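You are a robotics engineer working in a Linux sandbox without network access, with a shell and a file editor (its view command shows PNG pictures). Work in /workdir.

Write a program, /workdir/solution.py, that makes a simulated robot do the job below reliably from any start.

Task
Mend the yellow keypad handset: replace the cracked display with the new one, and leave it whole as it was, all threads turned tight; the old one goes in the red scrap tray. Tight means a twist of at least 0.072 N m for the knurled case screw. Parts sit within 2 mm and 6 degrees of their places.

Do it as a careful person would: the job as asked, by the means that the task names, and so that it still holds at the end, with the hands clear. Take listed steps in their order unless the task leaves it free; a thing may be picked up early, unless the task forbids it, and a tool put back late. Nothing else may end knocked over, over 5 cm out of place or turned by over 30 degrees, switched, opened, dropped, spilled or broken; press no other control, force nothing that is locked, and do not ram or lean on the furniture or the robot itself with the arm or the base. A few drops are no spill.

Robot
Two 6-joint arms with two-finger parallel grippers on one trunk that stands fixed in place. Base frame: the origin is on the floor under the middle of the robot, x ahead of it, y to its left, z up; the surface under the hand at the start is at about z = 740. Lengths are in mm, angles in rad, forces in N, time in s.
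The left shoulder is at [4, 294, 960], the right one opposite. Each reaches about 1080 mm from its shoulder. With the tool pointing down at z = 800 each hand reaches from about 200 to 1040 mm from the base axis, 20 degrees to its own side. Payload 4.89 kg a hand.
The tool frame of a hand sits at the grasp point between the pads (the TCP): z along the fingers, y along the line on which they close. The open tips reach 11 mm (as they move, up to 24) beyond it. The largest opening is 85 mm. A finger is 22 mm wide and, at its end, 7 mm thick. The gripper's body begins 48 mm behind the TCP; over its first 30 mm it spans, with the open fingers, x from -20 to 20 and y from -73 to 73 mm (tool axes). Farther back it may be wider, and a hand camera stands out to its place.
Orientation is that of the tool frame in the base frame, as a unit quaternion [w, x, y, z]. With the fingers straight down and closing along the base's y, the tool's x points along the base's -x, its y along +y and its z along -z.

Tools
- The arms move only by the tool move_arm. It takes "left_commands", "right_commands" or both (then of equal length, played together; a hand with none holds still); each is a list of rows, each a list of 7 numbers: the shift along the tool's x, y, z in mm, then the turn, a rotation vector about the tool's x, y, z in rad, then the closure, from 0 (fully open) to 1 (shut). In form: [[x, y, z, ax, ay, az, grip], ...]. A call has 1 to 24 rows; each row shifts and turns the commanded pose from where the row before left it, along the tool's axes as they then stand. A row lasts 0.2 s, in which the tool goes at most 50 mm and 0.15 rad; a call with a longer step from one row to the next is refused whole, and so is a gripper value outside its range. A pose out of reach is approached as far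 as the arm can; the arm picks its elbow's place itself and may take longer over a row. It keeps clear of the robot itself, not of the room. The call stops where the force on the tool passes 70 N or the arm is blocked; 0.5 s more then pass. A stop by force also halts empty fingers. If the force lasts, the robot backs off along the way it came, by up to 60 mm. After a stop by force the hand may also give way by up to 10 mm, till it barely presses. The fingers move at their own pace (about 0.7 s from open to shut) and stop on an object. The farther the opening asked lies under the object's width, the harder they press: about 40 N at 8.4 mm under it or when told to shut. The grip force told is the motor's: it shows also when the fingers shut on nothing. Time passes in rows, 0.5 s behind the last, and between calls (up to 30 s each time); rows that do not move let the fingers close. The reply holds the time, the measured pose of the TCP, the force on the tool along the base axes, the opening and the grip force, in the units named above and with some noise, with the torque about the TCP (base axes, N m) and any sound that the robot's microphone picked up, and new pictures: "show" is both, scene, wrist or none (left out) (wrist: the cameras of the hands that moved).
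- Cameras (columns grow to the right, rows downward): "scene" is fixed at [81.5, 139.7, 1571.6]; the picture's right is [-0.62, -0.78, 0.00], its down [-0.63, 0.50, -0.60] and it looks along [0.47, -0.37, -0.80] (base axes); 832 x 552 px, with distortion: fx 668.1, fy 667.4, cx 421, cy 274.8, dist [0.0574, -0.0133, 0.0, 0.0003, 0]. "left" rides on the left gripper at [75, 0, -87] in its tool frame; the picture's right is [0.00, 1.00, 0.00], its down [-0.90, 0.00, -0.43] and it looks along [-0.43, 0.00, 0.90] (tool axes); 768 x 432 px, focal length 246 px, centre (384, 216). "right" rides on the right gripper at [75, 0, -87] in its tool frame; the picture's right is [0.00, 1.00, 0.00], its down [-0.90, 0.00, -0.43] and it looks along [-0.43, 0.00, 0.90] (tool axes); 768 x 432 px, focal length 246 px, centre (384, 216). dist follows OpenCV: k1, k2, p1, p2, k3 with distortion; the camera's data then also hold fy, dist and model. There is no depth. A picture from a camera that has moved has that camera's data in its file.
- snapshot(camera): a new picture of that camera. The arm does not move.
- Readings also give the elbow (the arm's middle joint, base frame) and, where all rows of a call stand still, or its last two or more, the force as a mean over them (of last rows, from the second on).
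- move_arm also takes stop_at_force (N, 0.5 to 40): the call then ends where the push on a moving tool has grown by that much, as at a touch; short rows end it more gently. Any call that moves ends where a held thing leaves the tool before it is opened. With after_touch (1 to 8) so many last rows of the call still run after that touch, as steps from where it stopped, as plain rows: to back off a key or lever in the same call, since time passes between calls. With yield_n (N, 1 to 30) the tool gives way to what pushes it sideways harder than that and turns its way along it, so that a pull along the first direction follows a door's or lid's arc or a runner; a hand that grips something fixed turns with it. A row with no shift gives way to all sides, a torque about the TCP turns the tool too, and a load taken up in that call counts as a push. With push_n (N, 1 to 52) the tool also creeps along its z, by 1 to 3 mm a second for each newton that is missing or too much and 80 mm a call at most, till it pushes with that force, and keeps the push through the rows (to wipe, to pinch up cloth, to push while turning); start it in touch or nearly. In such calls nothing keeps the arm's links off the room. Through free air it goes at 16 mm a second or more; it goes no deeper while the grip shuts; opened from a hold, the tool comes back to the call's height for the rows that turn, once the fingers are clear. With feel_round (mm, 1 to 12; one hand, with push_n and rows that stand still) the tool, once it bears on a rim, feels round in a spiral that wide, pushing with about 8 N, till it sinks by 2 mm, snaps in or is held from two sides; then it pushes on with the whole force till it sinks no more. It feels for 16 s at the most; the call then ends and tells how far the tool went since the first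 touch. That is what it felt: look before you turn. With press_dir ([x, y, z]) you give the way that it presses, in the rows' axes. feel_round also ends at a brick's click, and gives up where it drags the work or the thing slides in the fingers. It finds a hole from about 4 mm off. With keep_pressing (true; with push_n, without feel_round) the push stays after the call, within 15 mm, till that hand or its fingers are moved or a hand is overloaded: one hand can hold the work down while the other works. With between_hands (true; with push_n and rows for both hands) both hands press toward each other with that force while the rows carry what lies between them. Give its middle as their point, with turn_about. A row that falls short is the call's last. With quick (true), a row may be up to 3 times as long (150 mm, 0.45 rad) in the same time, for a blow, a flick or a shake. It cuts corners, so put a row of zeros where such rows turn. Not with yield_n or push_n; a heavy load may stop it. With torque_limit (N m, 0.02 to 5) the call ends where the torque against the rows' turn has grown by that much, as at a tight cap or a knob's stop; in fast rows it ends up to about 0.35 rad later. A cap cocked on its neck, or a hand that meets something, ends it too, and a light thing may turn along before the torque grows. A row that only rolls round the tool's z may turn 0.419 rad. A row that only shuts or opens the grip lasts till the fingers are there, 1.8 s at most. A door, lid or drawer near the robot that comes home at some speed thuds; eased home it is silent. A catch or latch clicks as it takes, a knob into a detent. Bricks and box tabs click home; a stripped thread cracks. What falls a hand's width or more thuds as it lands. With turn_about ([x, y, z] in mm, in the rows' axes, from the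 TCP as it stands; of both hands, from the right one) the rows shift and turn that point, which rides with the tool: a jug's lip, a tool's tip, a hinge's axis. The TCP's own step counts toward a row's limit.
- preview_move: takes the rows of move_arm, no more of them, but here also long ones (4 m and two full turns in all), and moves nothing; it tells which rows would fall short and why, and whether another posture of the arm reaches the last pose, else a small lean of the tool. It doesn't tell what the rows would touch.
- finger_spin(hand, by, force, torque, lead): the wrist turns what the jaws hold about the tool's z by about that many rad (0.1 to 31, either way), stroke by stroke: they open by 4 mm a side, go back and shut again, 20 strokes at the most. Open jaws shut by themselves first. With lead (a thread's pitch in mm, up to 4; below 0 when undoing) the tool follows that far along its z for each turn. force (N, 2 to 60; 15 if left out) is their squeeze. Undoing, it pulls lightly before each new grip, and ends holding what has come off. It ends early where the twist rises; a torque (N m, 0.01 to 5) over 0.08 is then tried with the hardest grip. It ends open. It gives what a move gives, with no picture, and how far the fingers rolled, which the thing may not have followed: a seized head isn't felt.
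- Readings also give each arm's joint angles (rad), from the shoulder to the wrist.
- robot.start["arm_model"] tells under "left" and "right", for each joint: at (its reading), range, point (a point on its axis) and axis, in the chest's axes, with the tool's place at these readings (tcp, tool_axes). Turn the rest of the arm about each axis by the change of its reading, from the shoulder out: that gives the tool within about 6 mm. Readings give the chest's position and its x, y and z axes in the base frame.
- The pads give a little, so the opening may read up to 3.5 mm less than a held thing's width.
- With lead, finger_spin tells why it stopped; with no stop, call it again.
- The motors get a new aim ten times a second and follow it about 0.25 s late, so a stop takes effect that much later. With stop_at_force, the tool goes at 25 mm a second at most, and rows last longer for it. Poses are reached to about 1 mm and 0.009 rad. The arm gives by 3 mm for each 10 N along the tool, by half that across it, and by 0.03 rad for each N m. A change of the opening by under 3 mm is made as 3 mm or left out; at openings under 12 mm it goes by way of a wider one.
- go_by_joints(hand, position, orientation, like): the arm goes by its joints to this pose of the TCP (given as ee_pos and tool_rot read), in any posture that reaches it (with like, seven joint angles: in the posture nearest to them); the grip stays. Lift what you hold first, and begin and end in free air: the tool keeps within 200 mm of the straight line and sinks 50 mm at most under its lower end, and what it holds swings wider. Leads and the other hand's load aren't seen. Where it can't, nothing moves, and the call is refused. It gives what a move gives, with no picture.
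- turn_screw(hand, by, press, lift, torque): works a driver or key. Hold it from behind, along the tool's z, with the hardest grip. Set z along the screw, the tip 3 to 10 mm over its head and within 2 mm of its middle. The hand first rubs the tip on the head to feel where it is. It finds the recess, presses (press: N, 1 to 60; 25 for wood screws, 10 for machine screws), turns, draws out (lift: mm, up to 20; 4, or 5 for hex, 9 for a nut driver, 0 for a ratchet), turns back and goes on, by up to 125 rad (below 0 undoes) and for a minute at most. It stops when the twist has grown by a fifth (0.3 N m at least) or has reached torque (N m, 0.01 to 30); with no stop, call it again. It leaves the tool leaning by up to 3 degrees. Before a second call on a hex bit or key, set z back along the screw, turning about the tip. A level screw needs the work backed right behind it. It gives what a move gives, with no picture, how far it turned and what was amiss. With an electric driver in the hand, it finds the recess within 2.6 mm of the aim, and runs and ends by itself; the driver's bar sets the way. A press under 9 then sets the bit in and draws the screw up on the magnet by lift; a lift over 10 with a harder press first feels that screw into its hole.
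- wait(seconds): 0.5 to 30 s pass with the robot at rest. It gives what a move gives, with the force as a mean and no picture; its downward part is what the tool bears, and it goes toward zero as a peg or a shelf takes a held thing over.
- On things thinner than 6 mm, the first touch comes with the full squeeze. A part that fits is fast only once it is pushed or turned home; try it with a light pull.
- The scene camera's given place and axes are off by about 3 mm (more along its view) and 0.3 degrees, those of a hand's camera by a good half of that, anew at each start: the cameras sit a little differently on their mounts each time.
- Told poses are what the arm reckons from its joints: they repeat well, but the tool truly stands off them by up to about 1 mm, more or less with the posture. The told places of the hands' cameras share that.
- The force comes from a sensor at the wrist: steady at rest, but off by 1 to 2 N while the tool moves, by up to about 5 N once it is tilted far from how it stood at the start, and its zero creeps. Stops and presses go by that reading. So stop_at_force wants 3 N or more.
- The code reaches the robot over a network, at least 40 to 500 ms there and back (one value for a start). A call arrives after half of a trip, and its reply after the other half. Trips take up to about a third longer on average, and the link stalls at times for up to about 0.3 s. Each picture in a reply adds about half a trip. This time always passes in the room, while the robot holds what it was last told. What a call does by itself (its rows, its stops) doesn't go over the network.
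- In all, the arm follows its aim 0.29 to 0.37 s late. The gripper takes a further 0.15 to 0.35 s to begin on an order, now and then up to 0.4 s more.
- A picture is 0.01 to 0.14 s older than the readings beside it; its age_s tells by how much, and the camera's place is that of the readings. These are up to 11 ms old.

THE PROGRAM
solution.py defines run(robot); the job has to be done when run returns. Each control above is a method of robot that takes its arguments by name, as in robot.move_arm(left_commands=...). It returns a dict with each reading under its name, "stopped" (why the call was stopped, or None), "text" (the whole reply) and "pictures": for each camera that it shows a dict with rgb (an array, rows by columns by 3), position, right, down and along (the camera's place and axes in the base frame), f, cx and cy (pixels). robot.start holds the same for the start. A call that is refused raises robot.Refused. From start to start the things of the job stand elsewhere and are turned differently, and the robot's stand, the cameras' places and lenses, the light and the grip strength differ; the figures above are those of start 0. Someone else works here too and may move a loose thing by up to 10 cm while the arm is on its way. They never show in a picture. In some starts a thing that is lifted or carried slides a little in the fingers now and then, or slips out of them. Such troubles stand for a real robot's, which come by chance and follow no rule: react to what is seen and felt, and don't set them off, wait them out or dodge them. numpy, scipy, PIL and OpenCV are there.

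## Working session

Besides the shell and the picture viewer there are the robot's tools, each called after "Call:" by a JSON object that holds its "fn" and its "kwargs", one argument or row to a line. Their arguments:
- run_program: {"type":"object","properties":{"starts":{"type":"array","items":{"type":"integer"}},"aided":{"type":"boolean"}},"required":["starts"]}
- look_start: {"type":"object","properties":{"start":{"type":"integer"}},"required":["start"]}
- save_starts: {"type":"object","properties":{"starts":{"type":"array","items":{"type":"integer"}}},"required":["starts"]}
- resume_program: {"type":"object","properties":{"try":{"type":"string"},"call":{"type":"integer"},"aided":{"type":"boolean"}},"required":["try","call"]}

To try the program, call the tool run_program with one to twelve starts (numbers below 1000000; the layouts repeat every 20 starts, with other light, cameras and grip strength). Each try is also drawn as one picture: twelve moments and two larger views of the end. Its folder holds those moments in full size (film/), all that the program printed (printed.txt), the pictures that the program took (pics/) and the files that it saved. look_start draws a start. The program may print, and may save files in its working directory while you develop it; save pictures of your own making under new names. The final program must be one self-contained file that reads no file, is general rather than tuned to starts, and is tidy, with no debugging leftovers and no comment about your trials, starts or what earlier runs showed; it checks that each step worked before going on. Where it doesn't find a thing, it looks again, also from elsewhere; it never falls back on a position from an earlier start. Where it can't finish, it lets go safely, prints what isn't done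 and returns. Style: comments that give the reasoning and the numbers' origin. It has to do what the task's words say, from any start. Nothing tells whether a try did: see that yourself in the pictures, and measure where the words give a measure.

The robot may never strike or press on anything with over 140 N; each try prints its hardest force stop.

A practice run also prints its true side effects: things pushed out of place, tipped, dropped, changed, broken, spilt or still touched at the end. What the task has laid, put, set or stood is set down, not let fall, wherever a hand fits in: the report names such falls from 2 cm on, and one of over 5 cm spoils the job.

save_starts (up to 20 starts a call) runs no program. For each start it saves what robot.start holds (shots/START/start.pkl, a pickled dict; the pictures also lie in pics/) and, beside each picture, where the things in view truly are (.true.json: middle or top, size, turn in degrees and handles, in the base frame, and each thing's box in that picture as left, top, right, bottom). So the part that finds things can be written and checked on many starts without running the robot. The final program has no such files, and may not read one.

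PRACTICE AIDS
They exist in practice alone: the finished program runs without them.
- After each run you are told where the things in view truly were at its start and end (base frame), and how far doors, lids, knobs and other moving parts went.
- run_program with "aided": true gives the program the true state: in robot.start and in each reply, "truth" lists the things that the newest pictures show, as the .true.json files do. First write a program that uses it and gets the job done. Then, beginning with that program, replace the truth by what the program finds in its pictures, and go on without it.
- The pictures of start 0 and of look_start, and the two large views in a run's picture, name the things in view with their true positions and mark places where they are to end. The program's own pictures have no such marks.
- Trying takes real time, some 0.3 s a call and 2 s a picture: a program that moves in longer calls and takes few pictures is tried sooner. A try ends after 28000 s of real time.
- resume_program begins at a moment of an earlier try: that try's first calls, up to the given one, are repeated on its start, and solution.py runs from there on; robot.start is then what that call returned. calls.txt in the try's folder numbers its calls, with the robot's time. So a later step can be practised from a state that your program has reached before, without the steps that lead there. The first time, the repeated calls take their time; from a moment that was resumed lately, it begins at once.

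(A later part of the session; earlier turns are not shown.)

Call:
{"fn": "run_program", "kwargs": {
  "starts": [60,61,62,63,64,65,66,67,68,69,70,71],
  "aided": true
}}

```text
start 60: the program ran to its end; ended at 321 s after 151 calls; force stops 0; side effects: none; picture: runs/052_start60/film.png
truly, at the start (base frame, mm): new display middle [428.0, -62.0, 754.0], turned -87.0 degrees; display retainer middle [535.0, -210.0, 765.0], turned -90.0 degrees; keypad middle [507.0, -210.0, 771.0], turned -90.0 degrees; yellow front cover middle [535.0, -210.0, 768.0], turned -90.0 degrees; knurled case screw middle [474.0, -210.0, 774.0], turned -90.0 degrees; knurled case screw middle [596.0, -210.0, 774.0], turned -90.0 degrees; cracked display middle [555.0, -210.0, 764.0], turned -90.0 degrees; red scrap tray top [575.0, -390.0, 744.0], turned -90.0 degrees; module bracket middle [590.0, 159.0, 754.0], turned -90.0 degrees; spares board middle [524.0, 3.0, 749.0], turned -87.0 degrees; zoom camera middle [470.0, 159.0, 754.0], turned -90.0 degrees; lens ring middle [525.0, 211.0, 754.0], turned -90.0 degrees; camera bezel middle [590.0, 237.0, 754.0], turned -90.0 degrees; wide camera middle [470.0, 211.0, 754.0], turned -90.0 degrees; processor shield middle [415.0, 159.0, 754.0], turned -90.0 degrees; module parts board middle [510.0, 237.0, 748.0], turned -90.0 degrees
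truly, at the end (base frame, mm): new display middle [441.0, -77.0, 754.0], turned -92.0 degrees; display retainer middle [535.0, -269.0, 753.0], turned -90.0 degrees; keypad middle [507.0, -272.0, 758.0], turned -90.0 degrees; yellow front cover middle [545.0, -127.0, 752.0], turned -79.0 degrees; knurled case screw middle [445.0, -326.0, 757.0], turned -44.0 degrees; knurled case screw middle [479.0, -303.0, 747.0], turned -44.0 degrees; cracked display middle [559.0, -228.0, 766.0], turned -90.0 degrees; red scrap tray top [575.0, -390.0, 744.0], turned -90.0 degrees; spares board middle [524.0, 3.0, 749.0], turned -87.0 degrees; handset body middle [535.0, -210.0, 762.0], turned -90.0 degrees; processor shield middle [415.0, 159.0, 754.0], turned -90.0 degrees; zoom camera middle [470.0, 159.0, 754.0], turned -90.0 degrees; module bracket middle [590.0, 159.0, 754.0], turned -90.0 degrees; screw block middle [435.0, -360.0, 746.0], turned -90.0 degrees; vibration motor middle [415.0, 211.0, 755.0], turned -90.0 degrees; wide camera middle [470.0, 211.0, 754.0], turned -90.0 degrees
FALLEN lower screw 36 {'name': 'knurled case screw', 'centre': [445.0, -326.0, 757.0], 'size': [14.0, 14.0, 13.0], 'yaw': -44.0, 'tilt': 48, 'foot_top_z': [747.0, 768.0]} H [ 535.84 -210.15   -0.  ] GUESS [435.35, -379.35, -0.0]
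FALLEN upper screw 65 {'name': 'knurled case screw', 'centre': [479.0, -303.0, 747.0], 'size': [14.0, 14.0, 13.0], 'yaw': -44.0, 'tilt': 0, 'foot_top_z': [740.0, 753.0]} H [ 535.65 -210.16    0.  ] GUESS [435.0, -339.4, -0.0]
FALLEN cover 84 {'name': 'yellow front cover', 'centre': [545.0, -127.0, 752.0], 'size': [58.0, 136.0, 11.0], 'yaw': -79.0, 'tilt': 2, 'foot_top_z': [745.0, 759.0]} H [ 535.65 -210.16    0.  ] GUESS [577.39, 55.93, 0.06]
FALLEN retainer 103 {'name': 'display retainer', 'centre': [535.0, -263.0, 754.0], 'size': [50.0, 106.0, 6.0], 'yaw': -90.0, 'tilt': 26, 'foot_top_z': [740.0, 768.0]} H [ 535.65 -210.16    0.  ] GUESS [535.92, -320.11, -0.0]
RIDERS [('keypad', [507.0, -266.0, 759.0], -90.0, 26), ('earpiece capsule', [582.0, -265.0, 757.0], -90.0, 26)]
FALLEN cracked display 124 {'name': 'cracked display', 'centre': [559.0, -228.0, 766.0], 'size': [44.0, 46.0, 4.0], 'yaw': -90.0, 'tilt': 2, 'foot_top_z': [763.0, 769.0]} H [ 535.65 -210.16    0.  ] GUESS [578.04, -390.63, 0.01]
FALLEN new display 143 {'name': 'new display', 'centre': [441.0, -77.0, 754.0], 'size': [44.0, 46.0, 4.0], 'yaw': -92.0, 'tilt': 17, 'foot_top_z': [745.0, 762.0]} H [ 535.65 -210.16    0.  ] GUESS [555.92, -210.4, 0.01]

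start 61: the program ran to its end; ended at 313 s after 139 calls; force stops 0; side effects: kp display is still touched; picture: runs/052_start61/film.png
truly, at the start (base frame, mm): new display middle [600.0, -132.0, 754.0], turned -94.0 degrees; display retainer middle [735.0, -260.0, 765.0], turned -90.0 degrees; keypad middle [707.0, -260.0, 771.0], turned -90.0 degrees; yellow front cover middle [735.0, -260.0, 768.0], turned -90.0 degrees; knurled case screw middle [674.0, -260.0, 774.0], turned -90.0 degrees; knurled case screw middle [796.0, -260.0, 774.0], turned -90.0 degrees; cracked display middle [755.0, -260.0, 764.0], turned -90.0 degrees; red scrap tray top [775.0, -440.0, 744.0], turned -90.0 degrees; processor shield middle [615.0, 109.0, 754.0], turned -90.0 degrees; zoom camera middle [670.0, 109.0, 754.0], turned -90.0 degrees; spares board middle [704.0, -79.0, 749.0], turned -94.0 degrees; vibration motor middle [615.0, 161.0, 755.0], turned -90.0 degrees; wide camera middle [670.0, 161.0, 754.0], turned -90.0 degrees; charging port module middle [615.0, 213.0, 755.0], turned -90.0 degrees; screw block middle [635.0, -410.0, 746.0], turned -90.0 degrees; lens ring middle [725.0, 161.0, 754.0], turned -90.0 degrees
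truly, at the end (base frame, mm): new display middle [600.0, -131.0, 754.0], turned -94.0 degrees; display retainer middle [736.0, -345.0, 748.0], turned -90.0 degrees; keypad middle [708.0, -344.0, 754.0], turned -90.0 degrees; yellow front cover middle [749.0, -183.0, 751.0], turned -91.0 degrees; knurled case screw middle [630.0, -328.0, 747.0], turned -43.0 degrees; cracked display middle [758.0, -270.0, 766.0], turned -93.0 degrees; red scrap tray top [775.0, -440.0, 744.0], turned -90.0 degrees; spares board middle [704.0, -79.0, 749.0], turned -94.0 degrees; handset body middle [735.0, -260.0, 762.0], turned -90.0 degrees; processor shield middle [615.0, 109.0, 754.0], turned -90.0 degrees; zoom camera middle [670.0, 109.0, 754.0], turned -90.0 degrees; screw block middle [635.0, -410.0, 746.0], turned -90.0 degrees; vibration motor middle [615.0, 161.0, 755.0], turned -90.0 degrees; wide camera middle [670.0, 161.0, 754.0], turned -90.0 degrees; module bracket middle [790.0, 109.0, 754.0], turned -90.0 degrees; lens ring middle [725.0, 161.0, 754.0], turned -90.0 degrees
FALLEN lower screw 36 {'name': 'knurled case screw', 'centre': [630.0, -328.0, 747.0], 'size': [14.0, 14.0, 13.0], 'yaw': -43.0, 'tilt': 90, 'foot_top_z': [739.0, 755.0]} H [ 735.02 -260.14   -0.  ] GUESS [635.3, -430.5, 0.0]
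FALLEN upper screw 65 {'name': 'knurled case screw', 'centre': [735.0, -365.0, 747.0], 'size': [14.0, 14.0, 13.0], 'yaw': -12.0, 'tilt': 180, 'foot_top_z': [740.0, 753.0]} H [ 734.84 -260.04    0.  ] GUESS [635.75, -390.7, 0.0]
FALLEN cover 84 {'name': 'yellow front cover', 'centre': [749.0, -183.0, 751.0], 'size': [58.0, 136.0, 11.0], 'yaw': -91.0, 'tilt': 9, 'foot_top_z': [740.0, 761.0]} H [ 734.84 -260.04    0.  ] GUESS [761.67, -33.78, -0.07]
FALLEN retainer 104 {'name': 'display retainer', 'centre': [736.0, -345.0, 748.0], 'size': [50.0, 106.0, 6.0], 'yaw': -90.0, 'tilt': 12, 'foot_top_z': [740.0, 757.0]} H [ 734.84 -260.04    0.  ] GUESS [735.73, -369.55, -0.0]
RIDERS [('keypad', [708.0, -344.0, 754.0], -90.0, 12), ('earpiece capsule', [783.0, -345.0, 752.0], -90.0, 12)]
FALLEN cracked display 123 {'name': 'cracked display', 'centre': [758.0, -270.0, 766.0], 'size': [44.0, 46.0, 4.0], 'yaw': -93.0, 'tilt': 2, 'foot_top_z': [763.0, 769.0]} H [ 734.84 -260.04    0.  ] GUESS [776.11, -442.22, 0.01]
ended the fingers missed the new display

start 62: the program ran to its end; ended at 307 s after 154 calls; force stops 0; side effects: none; picture: runs/052_start62/film.png
truly, at the start (base frame, mm): new display middle [560.0, -123.0, 754.0], turned -88.0 degrees; display retainer middle [685.0, -260.0, 765.0], turned -90.0 degrees; keypad middle [657.0, -260.0, 771.0], turned -90.0 degrees; yellow front cover middle [685.0, -260.0, 768.0], turned -90.0 degrees; knurled case screw middle [624.0, -260.0, 774.0], turned -90.0 degrees; knurled case screw middle [746.0, -260.0, 774.0], turned -90.0 degrees; cracked display middle [705.0, -260.0, 764.0], turned -90.0 degrees; red scrap tray top [725.0, -440.0, 744.0], turned -90.0 degrees; screw block middle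 [585.0, -410.0, 746.0], turned -90.0 degrees; processor shield middle [565.0, 109.0, 754.0], turned -90.0 degrees; zoom camera middle [620.0, 109.0, 754.0], turned -90.0 degrees; vibration motor middle [565.0, 161.0, 755.0], turned -90.0 degrees; handset body middle [685.0, -260.0, 762.0], turned -90.0 degrees; spares board middle [658.0, -59.0, 749.0], turned -88.0 degrees; wide camera middle [620.0, 161.0, 754.0], turned -90.0 degrees; charging port module middle [565.0, 213.0, 755.0], turned -90.0 degrees
truly, at the end (base frame, mm): new display middle [668.0, -188.0, 746.0], turned -77.0 degrees; display retainer middle [686.0, -316.0, 753.0], turned -90.0 degrees; keypad middle [658.0, -319.0, 759.0], turned -89.0 degrees; earpiece capsule middle [733.0, -318.0, 757.0], turned -90.0 degrees; yellow front cover middle [699.0, -133.0, 757.0], turned -95.0 degrees; knurled case screw middle [557.0, -334.0, 747.0], turned 152.0 degrees; knurled case screw middle [671.0, -344.0, 745.0], turned -11.0 degrees; cracked display middle [720.0, -353.0, 746.0], turned -91.0 degrees; red scrap tray top [725.0, -440.0, 744.0], turned -90.0 degrees; handset body middle [685.0, -260.0, 762.0], turned -90.0 degrees; spares board middle [658.0, -59.0, 749.0], turned -88.0 degrees; screw block middle [585.0, -410.0, 746.0], turned -90.0 degrees; red scrap tray middle [725.0, -440.0, 751.0], turned -90.0 degrees; repair leaflet middle [939.0, -292.0, 873.0], turned -87.0 degrees; zoom camera middle [620.0, 109.0, 754.0], turned -90.0 degrees; module bracket middle [740.0, 109.0, 754.0], turned -90.0 degrees
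FALLEN lower screw 39 {'name': 'knurled case screw', 'centre': [557.0, -334.0, 747.0], 'size': [14.0, 14.0, 13.0], 'yaw': 152.0, 'tilt': 90, 'foot_top_z': [737.0, 756.0]} H [ 685.17 -260.16    0.  ] GUESS [584.0, -429.95, -0.01]
FALLEN upper screw 68 {'name': 'knurled case screw', 'centre': [669.0, -321.0, 747.0], 'size': [14.0, 14.0, 13.0], 'yaw': -18.0, 'tilt': 0, 'foot_top_z': [740.0, 753.0]} H [ 685.15 -260.1    -0.  ] GUESS [584.65, -389.85, 0.0]
FALLEN cover 87 {'name': 'yellow front cover', 'centre': [699.0, -133.0, 757.0], 'size': [58.0, 136.0, 11.0], 'yaw': -95.0, 'tilt': 11, 'foot_top_z': [745.0, 770.0]} H [ 685.15 -260.1    -0.  ] GUESS [710.02, -7.4, 0.04]
FALLEN retainer 106 {'name': 'display retainer', 'centre': [686.0, -316.0, 753.0], 'size': [50.0, 106.0, 6.0], 'yaw': -90.0, 'tilt': 24, 'foot_top_z': [740.0, 766.0]} H [ 685.15 -260.1    -0.  ] GUESS [684.03, -369.86, -0.0]
RIDERS [('keypad', [658.0, -319.0, 759.0], -89.0, 24), ('earpiece capsule', [733.0, -318.0, 757.0], -90.0, 24)]
FALLEN cracked display 126 {'name': 'cracked display', 'centre': [720.0, -353.0, 746.0], 'size': [44.0, 46.0, 4.0], 'yaw': -91.0, 'tilt': 11, 'foot_top_z': [740.0, 753.0]} H [ 685.15 -260.1    -0.  ] GUESS [726.63, -441.39, -0.0]
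FALLEN new display 146 {'name': 'new display', 'centre': [668.0, -188.0, 746.0], 'size': [44.0, 46.0, 4.0], 'yaw': -77.0, 'tilt': 9, 'foot_top_z': [740.0, 752.0]} H [ 685.15 -260.1    -0.  ] GUESS [705.36, -259.9, 0.0]

start 63: the program ran to its end; ended at 325 s after 150 calls; force stops 0; side effects: none; picture: runs/052_start63/film.png
truly, at the start (base frame, mm): new display middle [506.0, -93.0, 754.0], turned -80.0 degrees; display retainer middle [635.0, -210.0, 765.0], turned -90.0 degrees; keypad middle [607.0, -210.0, 771.0], turned -90.0 degrees; yellow front cover middle [635.0, -210.0, 768.0], turned -90.0 degrees; knurled case screw middle [574.0, -210.0, 774.0], turned -90.0 degrees; knurled case screw middle [696.0, -210.0, 774.0], turned -90.0 degrees; cracked display middle [655.0, -210.0, 764.0], turned -90.0 degrees; red scrap tray top [675.0, -390.0, 744.0], turned -90.0 degrees; screw block middle [535.0, -360.0, 746.0], turned -90.0 degrees; red scrap tray middle [675.0, -390.0, 751.0], turned -90.0 degrees; handset body middle [635.0, -210.0, 762.0], turned -90.0 degrees; spares board middle [593.0, -16.0, 749.0], turned -80.0 degrees; zoom camera middle [570.0, 159.0, 754.0], turned -90.0 degrees; processor shield middle [515.0, 159.0, 754.0], turned -90.0 degrees; module bracket middle [690.0, 159.0, 754.0], turned -90.0 degrees; wide camera middle [570.0, 211.0, 754.0], turned -90.0 degrees
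truly, at the end (base frame, mm): new display middle [591.0, -151.0, 747.0], turned -101.0 degrees; display retainer middle [635.0, -276.0, 748.0], turned -90.0 degrees; keypad middle [607.0, -277.0, 753.0], turned -90.0 degrees; yellow front cover middle [634.0, -45.0, 759.0], turned -87.0 degrees; knurled case screw middle [563.0, -299.0, 747.0], turned 2.0 degrees; knurled case screw middle [675.0, -311.0, 747.0], turned -177.0 degrees; cracked display middle [661.0, -277.0, 754.0], turned -97.0 degrees; red scrap tray top [675.0, -390.0, 744.0], turned -90.0 degrees; handset body middle [635.0, -210.0, 762.0], turned -90.0 degrees; spares board middle [593.0, -16.0, 749.0], turned -80.0 degrees; screw block middle [535.0, -360.0, 746.0], turned -90.0 degrees; red scrap tray middle [675.0, -390.0, 751.0], turned -90.0 degrees; repair leaflet middle [888.0, -171.0, 873.0], turned -93.0 degrees; speaker module middle [515.0, 315.0, 755.0], turned -90.0 degrees; charging port module middle [515.0, 263.0, 755.0], turned -90.0 degrees; zoom camera middle [570.0, 159.0, 754.0], turned -90.0 degrees
FALLEN lower screw 36 {'name': 'knurled case screw', 'centre': [563.0, -299.0, 747.0], 'size': [14.0, 14.0, 13.0], 'yaw': 2.0, 'tilt': 90, 'foot_top_z': [737.0, 756.0]} H [ 634.71 -209.42    0.  ] GUESS [534.3, -379.45, 0.0]
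FALLEN upper screw 65 {'name': 'knurled case screw', 'centre': [673.0, -210.0, 774.0], 'size': [14.0, 14.0, 13.0], 'yaw': 82.0, 'tilt': 107, 'foot_top_z': [764.0, 785.0]} H [ 634.77 -209.59   -0.  ] GUESS [534.2, -339.8, 0.0]
FALLEN cover 85 {'name': 'yellow front cover', 'centre': [634.0, -45.0, 759.0], 'size': [58.0, 136.0, 11.0], 'yaw': -87.0, 'tilt': 11, 'foot_top_z': [745.0, 774.0]} H [ 634.77 -209.59   -0.  ] GUESS [637.62, 43.14, 0.18]
FALLEN retainer 104 {'name': 'display retainer', 'centre': [635.0, -276.0, 748.0], 'size': [50.0, 106.0, 6.0], 'yaw': -90.0, 'tilt': 11, 'foot_top_z': [740.0, 756.0]} H [ 634.77 -209.59   -0.  ] GUESS [634.75, -319.64, 0.0]
RIDERS [('keypad', [607.0, -277.0, 753.0], -90.0, 11), ('earpiece capsule', [682.0, -277.0, 752.0], -91.0, 11)]
FALLEN cracked display 123 {'name': 'cracked display', 'centre': [661.0, -277.0, 754.0], 'size': [44.0, 46.0, 4.0], 'yaw': -97.0, 'tilt': 12, 'foot_top_z': [746.0, 762.0]} H [ 634.77 -209.59   -0.  ] GUESS [676.68, -390.45, 0.0]
FALLEN new display 142 {'name': 'new display', 'centre': [591.0, -151.0, 747.0], 'size': [44.0, 46.0, 4.0], 'yaw': -101.0, 'tilt': 12, 'foot_top_z': [740.0, 755.0]} H [ 634.77 -209.59   -0.  ] GUESS [654.9, -210.31, -0.0]

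start 64: the program ran to its end; ended at 207 s after 76 calls; force stops 0; side effects: kp retainer is still touched; kp keypad is still touched; picture: runs/052_start64/film.png
truly, at the start (base frame, mm): new display middle [496.0, -48.0, 754.0], turned -97.0 degrees; display retainer middle [635.0, -210.0, 765.0], turned -90.0 degrees; keypad middle [607.0, -210.0, 771.0], turned -90.0 degrees; yellow front cover middle [635.0, -210.0, 768.0], turned -90.0 degrees; knurled case screw middle [574.0, -210.0, 774.0], turned -90.0 degrees; knurled case screw middle [696.0, -210.0, 774.0], turned -90.0 degrees; cracked display middle [655.0, -210.0, 764.0], turned -90.0 degrees; red scrap tray top [675.0, -390.0, 744.0], turned -90.0 degrees; screw block middle [535.0, -360.0, 746.0], turned -90.0 degrees; spares board middle [603.0, -1.0, 749.0], turned -97.0 degrees; zoom camera middle [570.0, 159.0, 754.0], turned -90.0 degrees; processor shield middle [515.0, 159.0, 754.0], turned -90.0 degrees; module bracket middle [690.0, 159.0, 754.0], turned -90.0 degrees; wide camera middle [570.0, 211.0, 754.0], turned -90.0 degrees; vibration motor middle [515.0, 211.0, 755.0], turned -90.0 degrees; lens ring middle [625.0, 211.0, 754.0], turned -90.0 degrees
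truly, at the end (base frame, mm): 
LOST lower screw
LOST upper screw
LOST cover
ended the fingers missed the retainer

start 65: the program ran to its end; ended at 232 s after 93 calls; force stops 0; side effects: kp screw0 on the floor; kp retainer is still touched; picture: runs/052_start65/film.png
truly, at the start (base frame, mm): new display middle [484.0, -98.0, 754.0], turned -90.0 degrees; display retainer middle [635.0, -210.0, 765.0], turned -90.0 degrees; keypad middle [607.0, -210.0, 771.0], turned -90.0 degrees; yellow front cover middle [635.0, -210.0, 768.0], turned -90.0 degrees; knurled case screw middle [574.0, -210.0, 774.0], turned -90.0 degrees; knurled case screw middle [696.0, -210.0, 774.0], turned -90.0 degrees; cracked display middle [655.0, -210.0, 764.0], turned -90.0 degrees; red scrap tray top [675.0, -390.0, 744.0], turned -90.0 degrees; zoom camera middle [570.0, 159.0, 754.0], turned -90.0 degrees; processor shield middle [515.0, 159.0, 754.0], turned -90.0 degrees; wide camera middle [570.0, 211.0, 754.0], turned -90.0 degrees; vibration motor middle [515.0, 211.0, 755.0], turned -90.0 degrees; spares board middle [584.0, -38.0, 749.0], turned -90.0 degrees; lens ring middle [625.0, 211.0, 754.0], turned -90.0 degrees; module bracket middle [690.0, 159.0, 754.0], turned -90.0 degrees; sim holder middle [570.0, 263.0, 754.0], turned -90.0 degrees
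truly, at the end (base frame, mm): 
FALLEN lower screw 36 {'name': 'knurled case screw', 'centre': [344.0, 126.0, 7.0], 'size': [14.0, 14.0, 13.0], 'yaw': -99.0, 'tilt': 90, 'foot_top_z': [-3.0, 16.0]} H [ 634.96 -210.29    0.  ] GUESS [534.65, -381.0, 0.01]
LOST upper screw
LOST cover
LOST retainer
ended the fingers met something beside the cracked display

start 66: the program ran to its end; ended at 263 s after 120 calls; force stops 0; side effects: none; picture: runs/052_start66/film.png
truly, at the start (base frame, mm): new display middle [491.0, -154.0, 754.0], turned -95.0 degrees; display retainer middle [635.0, -310.0, 765.0], turned -90.0 degrees; keypad middle [607.0, -310.0, 771.0], turned -90.0 degrees; yellow front cover middle [635.0, -310.0, 768.0], turned -90.0 degrees; knurled case screw middle [574.0, -310.0, 774.0], turned -90.0 degrees; knurled case screw middle [696.0, -310.0, 774.0], turned -90.0 degrees; cracked display middle [655.0, -310.0, 764.0], turned -90.0 degrees; red scrap tray top [675.0, -490.0, 744.0], turned -90.0 degrees; processor shield middle [515.0, 59.0, 754.0], turned -90.0 degrees; screw block middle [535.0, -460.0, 746.0], turned -90.0 degrees; zoom camera middle [570.0, 59.0, 754.0], turned -90.0 degrees; vibration motor middle [515.0, 111.0, 755.0], turned -90.0 degrees; spares board middle [596.0, -102.0, 749.0], turned -95.0 degrees; wide camera middle [570.0, 111.0, 754.0], turned -90.0 degrees; charging port module middle [515.0, 163.0, 755.0], turned -90.0 degrees; lens ring middle [625.0, 111.0, 754.0], turned -90.0 degrees
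truly, at the end (base frame, mm): new display middle [491.0, -154.0, 754.0], turned -95.0 degrees; display retainer middle [635.0, -311.0, 767.0], turned -89.0 degrees; keypad middle [607.0, -311.0, 772.0], turned -89.0 degrees; earpiece capsule middle [682.0, -309.0, 771.0], turned -89.0 degrees; yellow front cover middle [646.0, -207.0, 751.0], turned -92.0 degrees; knurled case screw middle [544.0, -444.0, 759.0], turned -13.0 degrees; knurled case screw middle [629.0, -397.0, 747.0], turned 2.0 degrees; cracked display middle [655.0, -310.0, 764.0], turned -90.0 degrees; red scrap tray top [675.0, -490.0, 744.0], turned -90.0 degrees; handset body middle [635.0, -310.0, 762.0], turned -90.0 degrees; red scrap tray middle [675.0, -490.0, 751.0], turned -90.0 degrees; screw block middle [535.0, -460.0, 746.0], turned -90.0 degrees; repair leaflet middle [865.0, -270.0, 873.0], turned -91.0 degrees; spares board middle [596.0, -102.0, 749.0], turned -95.0 degrees; speaker module middle [515.0, 215.0, 755.0], turned -90.0 degrees; radio shield middle [570.0, 215.0, 754.0], turned -90.0 degrees
FALLEN lower screw 36 {'name': 'knurled case screw', 'centre': [544.0, -444.0, 759.0], 'size': [14.0, 14.0, 13.0], 'yaw': -13.0, 'tilt': 90, 'foot_top_z': [750.0, 767.0]} H [ 635.41 -310.01    0.  ] GUESS [535.3, -480.75, 0.01]
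FALLEN upper screw 65 {'name': 'knurled case screw', 'centre': [629.0, -397.0, 747.0], 'size': [14.0, 14.0, 13.0], 'yaw': 2.0, 'tilt': 90, 'foot_top_z': [738.0, 756.0]} H [ 635.04 -310.43    0.  ] GUESS [535.0, -439.55, -0.0]
FALLEN cover 84 {'name': 'yellow front cover', 'centre': [646.0, -207.0, 751.0], 'size': [58.0, 136.0, 11.0], 'yaw': -92.0, 'tilt': 9, 'foot_top_z': [740.0, 761.0]} H [ 635.04 -310.43    0.  ] GUESS [653.05, -56.24, -0.08]
FALLEN retainer 103 {'name': 'display retainer', 'centre': [635.0, -311.0, 767.0], 'size': [50.0, 106.0, 6.0], 'yaw': -89.0, 'tilt': 3, 'foot_top_z': [762.0, 771.0]} H [ 635.04 -310.43    0.  ] GUESS [635.76, -420.9, 0.01]
RIDERS [('keypad', [607.0, -311.0, 772.0], -89.0, 3), ('earpiece capsule', [682.0, -309.0, 771.0], -89.0, 3)]
ended a pose is out of reach

start 67: the program ran to its end; ended at 300 s after 150 calls; force stops 0; side effects: none; picture: runs/052_start67/film.png
truly, at the start (base frame, mm): new display middle [613.0, -116.0, 754.0], turned -85.0 degrees; display retainer middle [735.0, -260.0, 765.0], turned -90.0 degrees; keypad middle [707.0, -260.0, 771.0], turned -90.0 degrees; yellow front cover middle [735.0, -260.0, 768.0], turned -90.0 degrees; knurled case screw middle [674.0, -260.0, 774.0], turned -90.0 degrees; knurled case screw middle [796.0, -260.0, 774.0], turned -90.0 degrees; cracked display middle [755.0, -260.0, 764.0], turned -90.0 degrees; red scrap tray top [775.0, -440.0, 744.0], turned -90.0 degrees; processor shield middle [615.0, 109.0, 754.0], turned -90.0 degrees; vibration motor middle [615.0, 161.0, 755.0], turned -90.0 degrees; zoom camera middle [670.0, 109.0, 754.0], turned -90.0 degrees; wide camera middle [670.0, 161.0, 754.0], turned -90.0 degrees; charging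 port module middle [615.0, 213.0, 755.0], turned -90.0 degrees; sim holder middle [670.0, 213.0, 754.0], turned -90.0 degrees; lens ring middle [725.0, 161.0, 754.0], turned -90.0 degrees; speaker module middle [615.0, 265.0, 755.0], turned -90.0 degrees
truly, at the end (base frame, mm): new display middle [666.0, -165.0, 754.0], turned -92.0 degrees; display retainer middle [729.0, -348.0, 749.0], turned -80.0 degrees; keypad middle [702.0, -355.0, 755.0], turned -80.0 degrees; yellow front cover middle [735.0, -188.0, 755.0], turned -82.0 degrees; knurled case screw middle [721.0, -336.0, 747.0], turned -101.0 degrees; knurled case screw middle [615.0, -316.0, 747.0], turned 144.0 degrees; cracked display middle [769.0, -354.0, 754.0], turned -89.0 degrees; red scrap tray top [775.0, -440.0, 744.0], turned -90.0 degrees; handset body middle [735.0, -260.0, 762.0], turned -90.0 degrees; spares board middle [708.0, -47.0, 749.0], turned -85.0 degrees; screw block middle [635.0, -410.0, 746.0], turned -90.0 degrees; zoom camera middle [670.0, 109.0, 754.0], turned -90.0 degrees; processor shield middle [615.0, 109.0, 754.0], turned -90.0 degrees; red scrap tray middle [775.0, -440.0, 751.0], turned -90.0 degrees; module bracket middle [790.0, 109.0, 754.0], turned -90.0 degrees; repair leaflet middle [982.0, -279.0, 873.0], turned -92.0 degrees
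FALLEN lower screw 36 {'name': 'knurled case screw', 'centre': [726.0, -315.0, 747.0], 'size': [14.0, 14.0, 13.0], 'yaw': 74.0, 'tilt': 90, 'foot_top_z': [738.0, 756.0]} H [ 734.44 -260.55   -0.  ] GUESS [634.25, -430.55, 0.0]
FALLEN upper screw 65 {'name': 'knurled case screw', 'centre': [615.0, -316.0, 747.0], 'size': [14.0, 14.0, 13.0], 'yaw': 144.0, 'tilt': 90, 'foot_top_z': [739.0, 755.0]} H [ 734.38 -260.1     0.  ] GUESS [634.35, -390.45, 0.0]
FALLEN cover 84 {'name': 'yellow front cover', 'centre': [734.0, -188.0, 755.0], 'size': [58.0, 136.0, 11.0], 'yaw': -82.0, 'tilt': 20, 'foot_top_z': [740.0, 770.0]} H [ 734.38 -260.1     0.  ] GUESS [757.52, 6.5, 0.08]
FALLEN retainer 103 {'name': 'display retainer', 'centre': [729.0, -348.0, 749.0], 'size': [50.0, 106.0, 6.0], 'yaw': -80.0, 'tilt': 15, 'foot_top_z': [740.0, 759.0]} H [ 734.38 -260.1     0.  ] GUESS [734.78, -369.47, -0.0]
RIDERS [('keypad', [702.0, -355.0, 755.0], -80.0, 15), ('earpiece capsule', [776.0, -341.0, 753.0], -80.0, 15)]
FALLEN cracked display 122 {'name': 'cracked display', 'centre': [769.0, -354.0, 754.0], 'size': [44.0, 46.0, 4.0], 'yaw': -89.0, 'tilt': 17, 'foot_top_z': [744.0, 763.0]} H [ 734.38 -260.1     0.  ] GUESS [776.08, -442.77, -0.01]
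FALLEN new display 142 {'name': 'new display', 'centre': [666.0, -165.0, 754.0], 'size': [44.0, 46.0, 4.0], 'yaw': -92.0, 'tilt': 18, 'foot_top_z': [745.0, 762.0]} H [ 734.38 -260.1     0.  ] GUESS [754.21, -259.71, 0.0]

start 68: the program ran to its end; ended at 316 s after 151 calls; force stops 0; side effects: none; picture: runs/052_start68/film.png
truly, at the start (base frame, mm): new display middle [537.0, -51.0, 754.0], turned -90.0 degrees; display retainer middle [685.0, -210.0, 765.0], turned -90.0 degrees; keypad middle [657.0, -210.0, 771.0], turned -90.0 degrees; yellow front cover middle [685.0, -210.0, 768.0], turned -90.0 degrees; knurled case screw middle [624.0, -210.0, 774.0], turned -90.0 degrees; knurled case screw middle [746.0, -210.0, 774.0], turned -90.0 degrees; cracked display middle [705.0, -210.0, 764.0], turned -90.0 degrees; red scrap tray top [725.0, -390.0, 744.0], turned -90.0 degrees; spares board middle [636.0, 9.0, 749.0], turned -90.0 degrees; processor shield middle [565.0, 159.0, 754.0], turned -90.0 degrees; zoom camera middle [620.0, 159.0, 754.0], turned -90.0 degrees; vibration motor middle [565.0, 211.0, 755.0], turned -90.0 degrees; wide camera middle [620.0, 211.0, 754.0], turned -90.0 degrees; screw block middle [585.0, -360.0, 746.0], turned -90.0 degrees; lens ring middle [675.0, 211.0, 754.0], turned -90.0 degrees; module bracket middle [740.0, 159.0, 754.0], turned -90.0 degrees
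truly, at the end (base frame, mm): new display middle [592.0, -105.0, 745.0], turned -89.0 degrees; display retainer middle [690.0, -271.0, 749.0], turned -95.0 degrees; keypad middle [662.0, -270.0, 755.0], turned -94.0 degrees; earpiece capsule middle [736.0, -274.0, 753.0], turned -85.0 degrees; yellow front cover middle [688.0, -87.0, 751.0], turned -89.0 degrees; knurled case screw middle [652.0, -339.0, 747.0], turned -70.0 degrees; knurled case screw middle [583.0, -315.0, 747.0], turned -176.0 degrees; cracked display middle [713.0, -300.0, 754.0], turned -115.0 degrees; red scrap tray top [725.0, -390.0, 744.0], turned -90.0 degrees; spares board middle [636.0, 9.0, 749.0], turned -90.0 degrees; handset body middle [685.0, -210.0, 762.0], turned -90.0 degrees; screw block middle [585.0, -360.0, 746.0], turned -90.0 degrees; zoom camera middle [620.0, 159.0, 754.0], turned -90.0 degrees; processor shield middle [565.0, 159.0, 754.0], turned -90.0 degrees; module bracket middle [740.0, 159.0, 754.0], turned -90.0 degrees; red scrap tray middle [725.0, -390.0, 751.0], turned -90.0 degrees
FALLEN lower screw 36 {'name': 'knurled case screw', 'centre': [652.0, -339.0, 747.0], 'size': [14.0, 14.0, 13.0], 'yaw': -70.0, 'tilt': 90, 'foot_top_z': [738.0, 756.0]} H [ 685.17 -209.9    -0.  ] GUESS [584.3, -379.65, 0.0]
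FALLEN upper screw 65 {'name': 'knurled case screw', 'centre': [583.0, -315.0, 747.0], 'size': [14.0, 14.0, 13.0], 'yaw': -176.0, 'tilt': 90, 'foot_top_z': [737.0, 756.0]} H [ 684.77 -209.59    0.  ] GUESS [584.55, -339.5, -0.0]
FALLEN cover 84 {'name': 'yellow front cover', 'centre': [688.0, -87.0, 751.0], 'size': [58.0, 136.0, 11.0], 'yaw': -89.0, 'tilt': 0, 'foot_top_z': [745.0, 756.0]} H [ 684.77 -209.59    0.  ] GUESS [691.49, 59.15, -0.0]
FALLEN retainer 104 {'name': 'display retainer', 'centre': [690.0, -271.0, 749.0], 'size': [50.0, 106.0, 6.0], 'yaw': -95.0, 'tilt': 11, 'foot_top_z': [740.0, 757.0]} H [ 684.77 -209.59    0.  ] GUESS [684.73, -319.58, -0.0]
RIDERS [('keypad', [662.0, -270.0, 755.0], -95.0, 11), ('earpiece capsule', [736.0, -275.0, 753.0], -82.0, 14)]
FALLEN cracked display 124 {'name': 'cracked display', 'centre': [713.0, -300.0, 754.0], 'size': [44.0, 46.0, 4.0], 'yaw': -115.0, 'tilt': 21, 'foot_top_z': [741.0, 768.0]} H [ 684.77 -209.59    0.  ] GUESS [726.78, -391.67, -0.01]
FALLEN new display 143 {'name': 'new display', 'centre': [592.0, -105.0, 745.0], 'size': [44.0, 46.0, 4.0], 'yaw': -89.0, 'tilt': 8, 'foot_top_z': [740.0, 750.0]} H [ 684.77 -209.59    0.  ] GUESS [705.03, -209.5, 0.01]

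start 69: the program ran to its end; ended at 270 s after 116 calls; force stops 0; side effects: none; picture: runs/052_start69/film.png
truly, at the start (base frame, mm): new display middle [489.0, -104.0, 754.0], turned -94.0 degrees; display retainer middle [635.0, -210.0, 765.0], turned -90.0 degrees; keypad middle [607.0, -210.0, 771.0], turned -90.0 degrees; yellow front cover middle [635.0, -210.0, 768.0], turned -90.0 degrees; knurled case screw middle [574.0, -210.0, 774.0], turned -90.0 degrees; knurled case screw middle [696.0, -210.0, 774.0], turned -90.0 degrees; cracked display middle [655.0, -210.0, 764.0], turned -90.0 degrees; red scrap tray top [675.0, -390.0, 744.0], turned -90.0 degrees; spares board middle [593.0, -51.0, 749.0], turned -94.0 degrees; screw block middle [535.0, -360.0, 746.0], turned -90.0 degrees; zoom camera middle [570.0, 159.0, 754.0], turned -90.0 degrees; processor shield middle [515.0, 159.0, 754.0], turned -90.0 degrees; module bracket middle [690.0, 159.0, 754.0], turned -90.0 degrees; wide camera middle [570.0, 211.0, 754.0], turned -90.0 degrees; vibration motor middle [515.0, 211.0, 755.0], turned -90.0 degrees; lens ring middle [625.0, 211.0, 754.0], turned -90.0 degrees
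truly, at the end (base frame, mm): new display middle [489.0, -104.0, 754.0], turned -94.0 degrees; display retainer middle [634.0, -223.0, 768.0], turned -92.0 degrees; keypad middle [607.0, -222.0, 773.0], turned -92.0 degrees; earpiece capsule middle [681.0, -225.0, 773.0], turned -92.0 degrees; yellow front cover middle [640.0, -143.0, 758.0], turned -92.0 degrees; knurled case screw middle [543.0, -351.0, 759.0], turned 0.0 degrees; knurled case screw middle [651.0, -132.0, 752.0], turned -174.0 degrees; cracked display middle [655.0, -210.0, 764.0], turned -90.0 degrees; red scrap tray top [675.0, -390.0, 744.0], turned -90.0 degrees; handset body middle [635.0, -210.0, 762.0], turned -90.0 degrees; red scrap tray middle [675.0, -390.0, 751.0], turned -90.0 degrees; screw block middle [535.0, -360.0, 746.0], turned -90.0 degrees; spares board middle [593.0, -51.0, 749.0], turned -94.0 degrees; repair leaflet middle [876.0, -190.0, 873.0], turned -88.0 degrees; speaker module middle [515.0, 315.0, 755.0], turned -90.0 degrees; charging port module middle [515.0, 263.0, 755.0], turned -90.0 degrees
FALLEN lower screw 36 {'name': 'knurled case screw', 'centre': [543.0, -351.0, 759.0], 'size': [14.0, 14.0, 13.0], 'yaw': 0.0, 'tilt': 90, 'foot_top_z': [749.0, 768.0]} H [ 635.04 -209.92   -0.  ] GUESS [533.3, -380.0, 0.0]
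FALLEN upper screw 65 {'name': 'knurled case screw', 'centre': [667.0, -235.0, 780.0], 'size': [14.0, 14.0, 13.0], 'yaw': -64.0, 'tilt': 180, 'foot_top_z': [773.0, 786.0]} H [ 634.64 -209.96    0.  ] GUESS [533.9, -340.35, 0.01]
FALLEN cover 84 {'name': 'yellow front cover', 'centre': [640.0, -143.0, 758.0], 'size': [58.0, 136.0, 11.0], 'yaw': -92.0, 'tilt': 8, 'foot_top_z': [748.0, 768.0]} H [ 634.64 -209.96    0.  ] GUESS [650.44, -4.69, -0.07]
FALLEN retainer 103 {'name': 'display retainer', 'centre': [634.0, -223.0, 768.0], 'size': [50.0, 106.0, 6.0], 'yaw': -92.0, 'tilt': 4, 'foot_top_z': [762.0, 774.0]} H [ 634.64 -209.96    0.  ] GUESS [635.34, -319.62, 0.01]
RIDERS [('keypad', [607.0, -222.0, 773.0], -92.0, 4), ('earpiece capsule', [681.0, -225.0, 773.0], -92.0, 4)]
ended a pose is out of reach

start 70: the program ran to its end; ended at 268 s after 115 calls; force stops 0; side effects: kp screw0 on the floor; picture: runs/052_start70/film.png
truly, at the start (base frame, mm): new display middle [500.0, -164.0, 754.0], turned -87.0 degrees; display retainer middle [635.0, -260.0, 765.0], turned -90.0 degrees; keypad middle [607.0, -260.0, 771.0], turned -90.0 degrees; yellow front cover middle [635.0, -260.0, 768.0], turned -90.0 degrees; knurled case screw middle [574.0, -260.0, 774.0], turned -90.0 degrees; knurled case screw middle [696.0, -260.0, 774.0], turned -90.0 degrees; cracked display middle [655.0, -260.0, 764.0], turned -90.0 degrees; red scrap tray top [675.0, -440.0, 744.0], turned -90.0 degrees; screw block middle [535.0, -410.0, 746.0], turned -90.0 degrees; spares board middle [597.0, -99.0, 749.0], turned -87.0 degrees; zoom camera middle [570.0, 109.0, 754.0], turned -90.0 degrees; processor shield middle [515.0, 109.0, 754.0], turned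 -90.0 degrees; module bracket middle [690.0, 109.0, 754.0], turned -90.0 degrees; wide camera middle [570.0, 161.0, 754.0], turned -90.0 degrees; vibration motor middle [515.0, 161.0, 755.0], turned -90.0 degrees; lens ring middle [625.0, 161.0, 754.0], turned -90.0 degrees
truly, at the end (base frame, mm): 
FALLEN lower screw 39 {'name': 'knurled case screw', 'centre': [572.0, -281.0, 780.0], 'size': [14.0, 14.0, 13.0], 'yaw': 5.0, 'tilt': 90, 'foot_top_z': [771.0, 789.0]} H [ 634.61 -260.15    0.  ] GUESS [534.05, -429.45, 0.0]
LOST upper screw
LOST cover
LOST retainer
LOST cracked display
LOST new display

start 71: the program ran to its end; ended at 267 s after 125 calls; force stops 0; side effects: none; picture: runs/052_start71/film.png
truly, at the start (base frame, mm): new display middle [491.0, -106.0, 754.0], turned -93.0 degrees; display retainer middle [635.0, -210.0, 765.0], turned -90.0 degrees; keypad middle [607.0, -210.0, 771.0], turned -90.0 degrees; yellow front cover middle [635.0, -210.0, 768.0], turned -90.0 degrees; knurled case screw middle [574.0, -210.0, 774.0], turned -90.0 degrees; knurled case screw middle [696.0, -210.0, 774.0], turned -90.0 degrees; cracked display middle [655.0, -210.0, 764.0], turned -90.0 degrees; red scrap tray top [675.0, -390.0, 744.0], turned -90.0 degrees; screw block middle [535.0, -360.0, 746.0], turned -90.0 degrees; zoom camera middle [570.0, 159.0, 754.0], turned -90.0 degrees; processor shield middle [515.0, 159.0, 754.0], turned -90.0 degrees; wide camera middle [570.0, 211.0, 754.0], turned -90.0 degrees; vibration motor middle [515.0, 211.0, 755.0], turned -90.0 degrees; lens ring middle [625.0, 211.0, 754.0], turned -90.0 degrees; module bracket middle [690.0, 159.0, 754.0], turned -90.0 degrees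; spares board middle [593.0, -50.0, 749.0], turned -93.0 degrees
truly, at the end (base frame, mm): new display middle [490.0, -106.0, 754.0], turned -90.0 degrees; display retainer middle [634.0, -227.0, 767.0], turned -91.0 degrees; keypad middle [606.0, -227.0, 772.0], turned -91.0 degrees; earpiece capsule middle [681.0, -228.0, 772.0], turned -91.0 degrees; yellow front cover middle [641.0, -127.0, 758.0], turned -92.0 degrees; knurled case screw middle [519.0, -94.0, 752.0], turned 145.0 degrees; knurled case screw middle [571.0, -310.0, 747.0], turned -38.0 degrees; cracked display middle [655.0, -210.0, 764.0], turned -90.0 degrees; red scrap tray top [675.0, -390.0, 744.0], turned -90.0 degrees; handset body middle [635.0, -210.0, 762.0], turned -90.0 degrees; repair leaflet middle [871.0, -283.0, 873.0], turned -89.0 degrees; spares board middle [593.0, -50.0, 749.0], turned -93.0 degrees; red scrap tray middle [675.0, -390.0, 751.0], turned -90.0 degrees; screw block middle [535.0, -360.0, 746.0], turned -90.0 degrees; speaker module middle [515.0, 315.0, 755.0], turned -90.0 degrees; charging port module middle [515.0, 263.0, 755.0], turned -90.0 degrees
FALLEN lower screw 36 {'name': 'knurled case screw', 'centre': [573.0, -215.0, 780.0], 'size': [14.0, 14.0, 13.0], 'yaw': -38.0, 'tilt': 0, 'foot_top_z': [773.0, 786.0]} H [ 635.2  -210.22   -0.  ] GUESS [534.7, -380.0, 0.0]
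FALLEN upper screw 65 {'name': 'knurled case screw', 'centre': [571.0, -310.0, 747.0], 'size': [14.0, 14.0, 13.0], 'yaw': -38.0, 'tilt': 0, 'foot_top_z': [740.0, 753.0]} H [ 635.35 -209.44   -0.  ] GUESS [534.05, -340.2, 0.01]
FALLEN cover 84 {'name': 'yellow front cover', 'centre': [641.0, -127.0, 758.0], 'size': [58.0, 136.0, 11.0], 'yaw': -92.0, 'tilt': 10, 'foot_top_z': [745.0, 771.0]} H [ 635.35 -209.44   -0.  ] GUESS [650.91, -3.15, -0.05]
FALLEN retainer 103 {'name': 'display retainer', 'centre': [634.0, -227.0, 767.0], 'size': [50.0, 106.0, 6.0], 'yaw': -91.0, 'tilt': 5, 'foot_top_z': [761.0, 774.0]} H [ 635.35 -209.44   -0.  ] GUESS [635.25, -319.55, 0.0]
RIDERS [('keypad', [606.0, -227.0, 772.0], -91.0, 5), ('earpiece capsule', [681.0, -228.0, 772.0], -91.0, 5)]
ended the cracked display is not to be found
```

```bash
cd /workdir; grep -v "fit " runs/052_start64/debug.txt | sed -n 28,60p | cut -c1-250; echo; grep -n -B12 -A3 "out of reach" runs/052_start66/debug.txt | cut -c1-330 | tail -30
```

```text
#18 t=37.0 unscrew<_run_code n=9 [573.50 -209.20 798.90 | 3 6 -2810] F=[-0.02, -0.66, -0.21] Tz=0.0 w=21.6 ff=0.0 q7=2.955 
#19 t=41.4 unscrew<_run_code n=16 [573.60 -209.50 799.50 | -3 -0 3102] F=[-2.5, -0.9, 2.7] Tz=-0.01 w=13.7 ff=35.0 q7=-2.957 
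#20 t=46.7 unscrew<_run_code n=17 [574.30 -209.80 799.80 | -3 6 -2810] F=[-0.1, -0.2, -0.7] Tz=0.01 w=22.4 ff=0.0 q7=2.951 
#21 t=51.4 unscrew<_run_code n=16 [574.10 -209.60 800.70 | -3 -0 3094] F=[0.8, -1.1, 2.5] Tz=-0.01 w=13.3 ff=35.0 q7=-2.948 
#22 t=56.0 unscrew<_run_code n=17 [574.50 -209.70 800.70 | -6 -3 -2808] F=[0.2, -0.4, 0.6] Tz=0.0 w=22.4 ff=0.0 q7=2.955 
#23 t=60.4 unscrew<_run_code n=16 [573.30 -209.70 801.20 | 6 6 3094] F=[-2.0, -0.6, 3.9] Tz=-0.02 w=13.7 ff=35.0 q7=-2.948 
#24 t=65.5 unscrew<_run_code n=17 [574.40 -209.50 800.80 | -3 6 -2802] F=[0.3, -0.4, -0.1] Tz=0.01 w=22.4 ff=0.1 q7=2.944 
#25 t=70.0 unscrew<_run_code n=16 [574.10 -209.50 801.40 | -3 -3 3094] F=[0.3, -1.7, 4.0] Tz=0.0 w=13.7 ff=34.9 q7=-2.95 
#26 t=74.7 unscrew<_run_code n=17 [574.30 -209.60 801.40 | 3 6 -2808] F=[0.6, -0.3, 0.2] Tz=0.01 w=22.0 ff=0.1 q7=2.951 
#27 t=79.3 unscrew<_run_code n=16 [574.40 -209.70 802.10 | -3 -0 3098] F=[0.2, 0.1, 2.9] Tz=-0.02 w=13.7 ff=34.9 q7=-2.953 
#28 t=84.0 unscrew<_run_code n=17 [574.00 -209.90 802.10 | -0 9 -2808] F=[0.5, 0.0, 0.7] Tz=0.0 w=22.0 ff=0.1 q7=2.95 
#29 t=88.4 unscrew<_run_code n=16 [574.30 -209.80 802.30 | 0 6 3094] F=[0.5, 0.4, 2.3] Tz=0.01 w=13.7 ff=34.5 q7=-2.948 
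#30 t=90.5 unscrew<_run_code n=6 [574.20 -210.00 806.00 | 0 6 3092] F=[0.55, 0.51, -0.53] Tz=-0.01 w=13.7 ff=34.6 q7=-2.944 
#31 t=91.6 drop<_run_code n=1 [574.20 -209.90 812.60 | 0 6 3092] F=[0.5, -0.6, -0.6] Tz=0.0 w=13.7 ff=34.6 q7=-2.944 
#32 t=94.2 drop<_run_code n=9 [574.20 -209.90 812.60 | -2 -2 6] F=[0.4, -0.9, -0.2] Tz=0.0 w=13.7 ff=34.7 q7=0.138 
#33 t=97.3 drop<_run_code n=11 [535.30 -380.30 812.70 | 0 4 2] F=[0.04, -0.58, 0.14] Tz=0.02 w=20.4 ff=0.0 q7=-0.204 
#34 t=100.3 drop<_run_code n=8 [534.90 -380.40 861.70 | 0 4 2] F=[-0.21, -0.74, 0.55] Tz=-0.02 w=85.2 ff=0.0 q7=-0.204 
#35 t=102.1 survey_fallen n=5 [535.00 -380.10 981.70 | 0 4 2] F=[-0.2, 0.0, 0.0] Tz=0.0 w=85.2 ff=0.0 q7=-0.202 
#36 PIC survey_fallen<_run_code<_run_module_as_main
>>> LOST lower screw
#37 t=107.1 visit<unscrew n=15 [695.90 -209.70 812.10 | 2 4 -1568] F=[0.5, -1.0, 0.4] Tz=0.0 w=22.0 ff=0.1 q7=1.686 
#38 PIC look<look<visit<unscrew
#39 t=110.3 unscrew<_run_code n=10 [696.10 -209.80 799.10 | 3 6 -2832] F=[0.19, -0.43, 0.51] Tz=0.02 w=22.0 ff=0.1 q7=2.95 
#40 t=114.9 unscrew<_run_code n=16 [696.10 -209.70 799.90 | 0 -6 3068] F=[-0.2, -0.7, 3.0] Tz=-0.01 w=13.7 ff=34.3 q7=-2.951 
#41 t=119.6 unscrew<_run_code n=17 [696.10 -209.80 799.40 | -6 3 -2836] F=[-0.2, -0.8, 0.0] Tz=0.01 w=22.0 ff=0.1 q7=2.953 
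#42 t=124.0 unscrew<_run_code n=16 [696.10 -209.60 799.80 | 0 -3 3070] F=[0.0, -0.9, 3.0] Tz=-0.01 w=13.7 ff=34.7 q7=-2.951 
#43 t=128.4 unscrew<_run_code n=17 [696.00 -209.90 799.70 | -0 3 -2834] F=[0.2, -0.6, -0.5] Tz=0.0 w=22.0 ff=0.2 q7=2.951 
#44 t=132.9 unscrew<_run_code n=16 [695.90 -209.70 800.20 | 3 0 3064] F=[0.3, -1.2, -0.2] Tz=-0.02 w=13.7 ff=35.0 q7=-2.946 
#45 t=137.5 unscrew<_run_code n=17 [695.80 -209.80 800.30 | 3 3 -2828] F=[-0.2, -0.1, 0.0] Tz=0.01 w=22.4 ff=0.0 q7=2.948 
#46 t=142.0 unscrew<_run_code n=16 [695.90 -210.20 801.00 | 0 0 3068] F=[-1.0, -0.4, 2.8] Tz=0.01 w=13.7 ff=34.3 q7=-2.95 
#47 t=146.7 unscrew<_run_code n=17 [695.90 -210.40 800.70 | -3 6 -2830] F=[0.5, 0.1, 1.1] Tz=0.01 w=22.4 ff=0.0 q7=2.948 
#48 t=151.1 unscrew<_run_code n=16 [695.90 -210.20 801.50 | 6 -0 3068] F=[-2.6, -1.0, 1.1] Tz=-0.01 w=13.7 ff=35.3 q7=-2.951 
#49 t=155.8 unscrew<_run_code n=17 [696.10 -210.20 801.70 | 3 6 -2841] F=[0.4, 0.1, -0.3] Tz=0.01 w=22.0 ff=0.1 q7=2.957 

204-      fit DISPLAY_EDGES ['LEVEL'] [658.83 -312.24 762.14 | -0 -0 -3118] q=0.76 d=[-2.47 -0.01 -0.01 | 0 -0 6]
205-#118 t=260.9 locate<pick n=16 [658.50 -313.50 812.10 | -3 6 -3106] F=[0.1, 0.1, 0.3] Tz=0.01 w=55.2 ff=0.1 q7=3.058 
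206-#119 PIC look<look<locate<pick
207-      truth: new display 491,-154,752 y-5 t0; lay retainer 635,-311,762 y1 t3; keypad 607,-311,767 y1 t3; iece capsule 682,-309,768 y1 t3;  front cover 646,-207,740 y-2 t9; d case screw 544,-444,750 y77 t90; d case screw 629,-397,738 y92 t90; cked display 655,-310,762 y0 t0; handset body 635,-310,752 y0 t0; d scrap tray 675,
208-      fit DISPLAY_EDGES ['LEVEL'] [660.64 -312.77 762.16 | -0 -0 -3120] q=0.57 d=[-1.80 0.58 -0.00 | 0 -0 -2]
209-      fit DISPLAY_EDGES ['LEVEL'] [654.68 -313.60 762.17 | 0 -0 -3079] q=0.65 d=[0.15 0.01 0.00 | 0 0 -18]
210-      fit DISPLAY_EDGES ['LEVEL'] [650.11 -311.26 752.16 | -0 0 -3127] q=0.76 d=[-0.67 1.00 -0.01 | -0 -0 1]
211-      fit DISPLAY_EDGES ['LEVEL'] [647.03 -310.16 745.15 | 0 0 -3133] q=0.70 d=[-0.90 -0.05 -0.01 | -0 0 17]
212-      fit DISPLAY_EDGES ['LEVEL'] [646.58 -310.17 744.15 | 0 -0 -3125] q=0.77 d=[-1.15 -0.11 -0.01 | 0 0 26]
213-      fit DISPLAY_EDGES ['LEVEL'] [644.91 -310.37 740.16 | 0 -0 3129] q=0.57 d=[-0.75 0.07 -0.00 | -0 -0 18]
214-      fit DISPLAY_EDGES ['LOOSE'] [661.26 -313.30 766.30 | -121 -59 -3124] q=0.77 d=[-0.61 0.54 4.15 | 37 -78 -6]
215-      fit DISPLAY_EDGES ['LEVEL'] [661.20 -313.30 766.31 | -38 77 16] q=0.44 d=[-0.07 -0.00 -0.00 | -0 -0 2]
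216:#120 t=262.7 pick<_run_code n=24 [658.40 -313.50 812.20 | -3 6 -3106] F=[0.1, -0.1, 0.4] Tz=0.02 w=55.2 ff=0.1 q7=3.058 ['right hand out of reach, approached as far as the arm can: row 1 (row 1: joint 6 at its end (1 is at the shoul']
217:>>> ended a pose is out of reach
```

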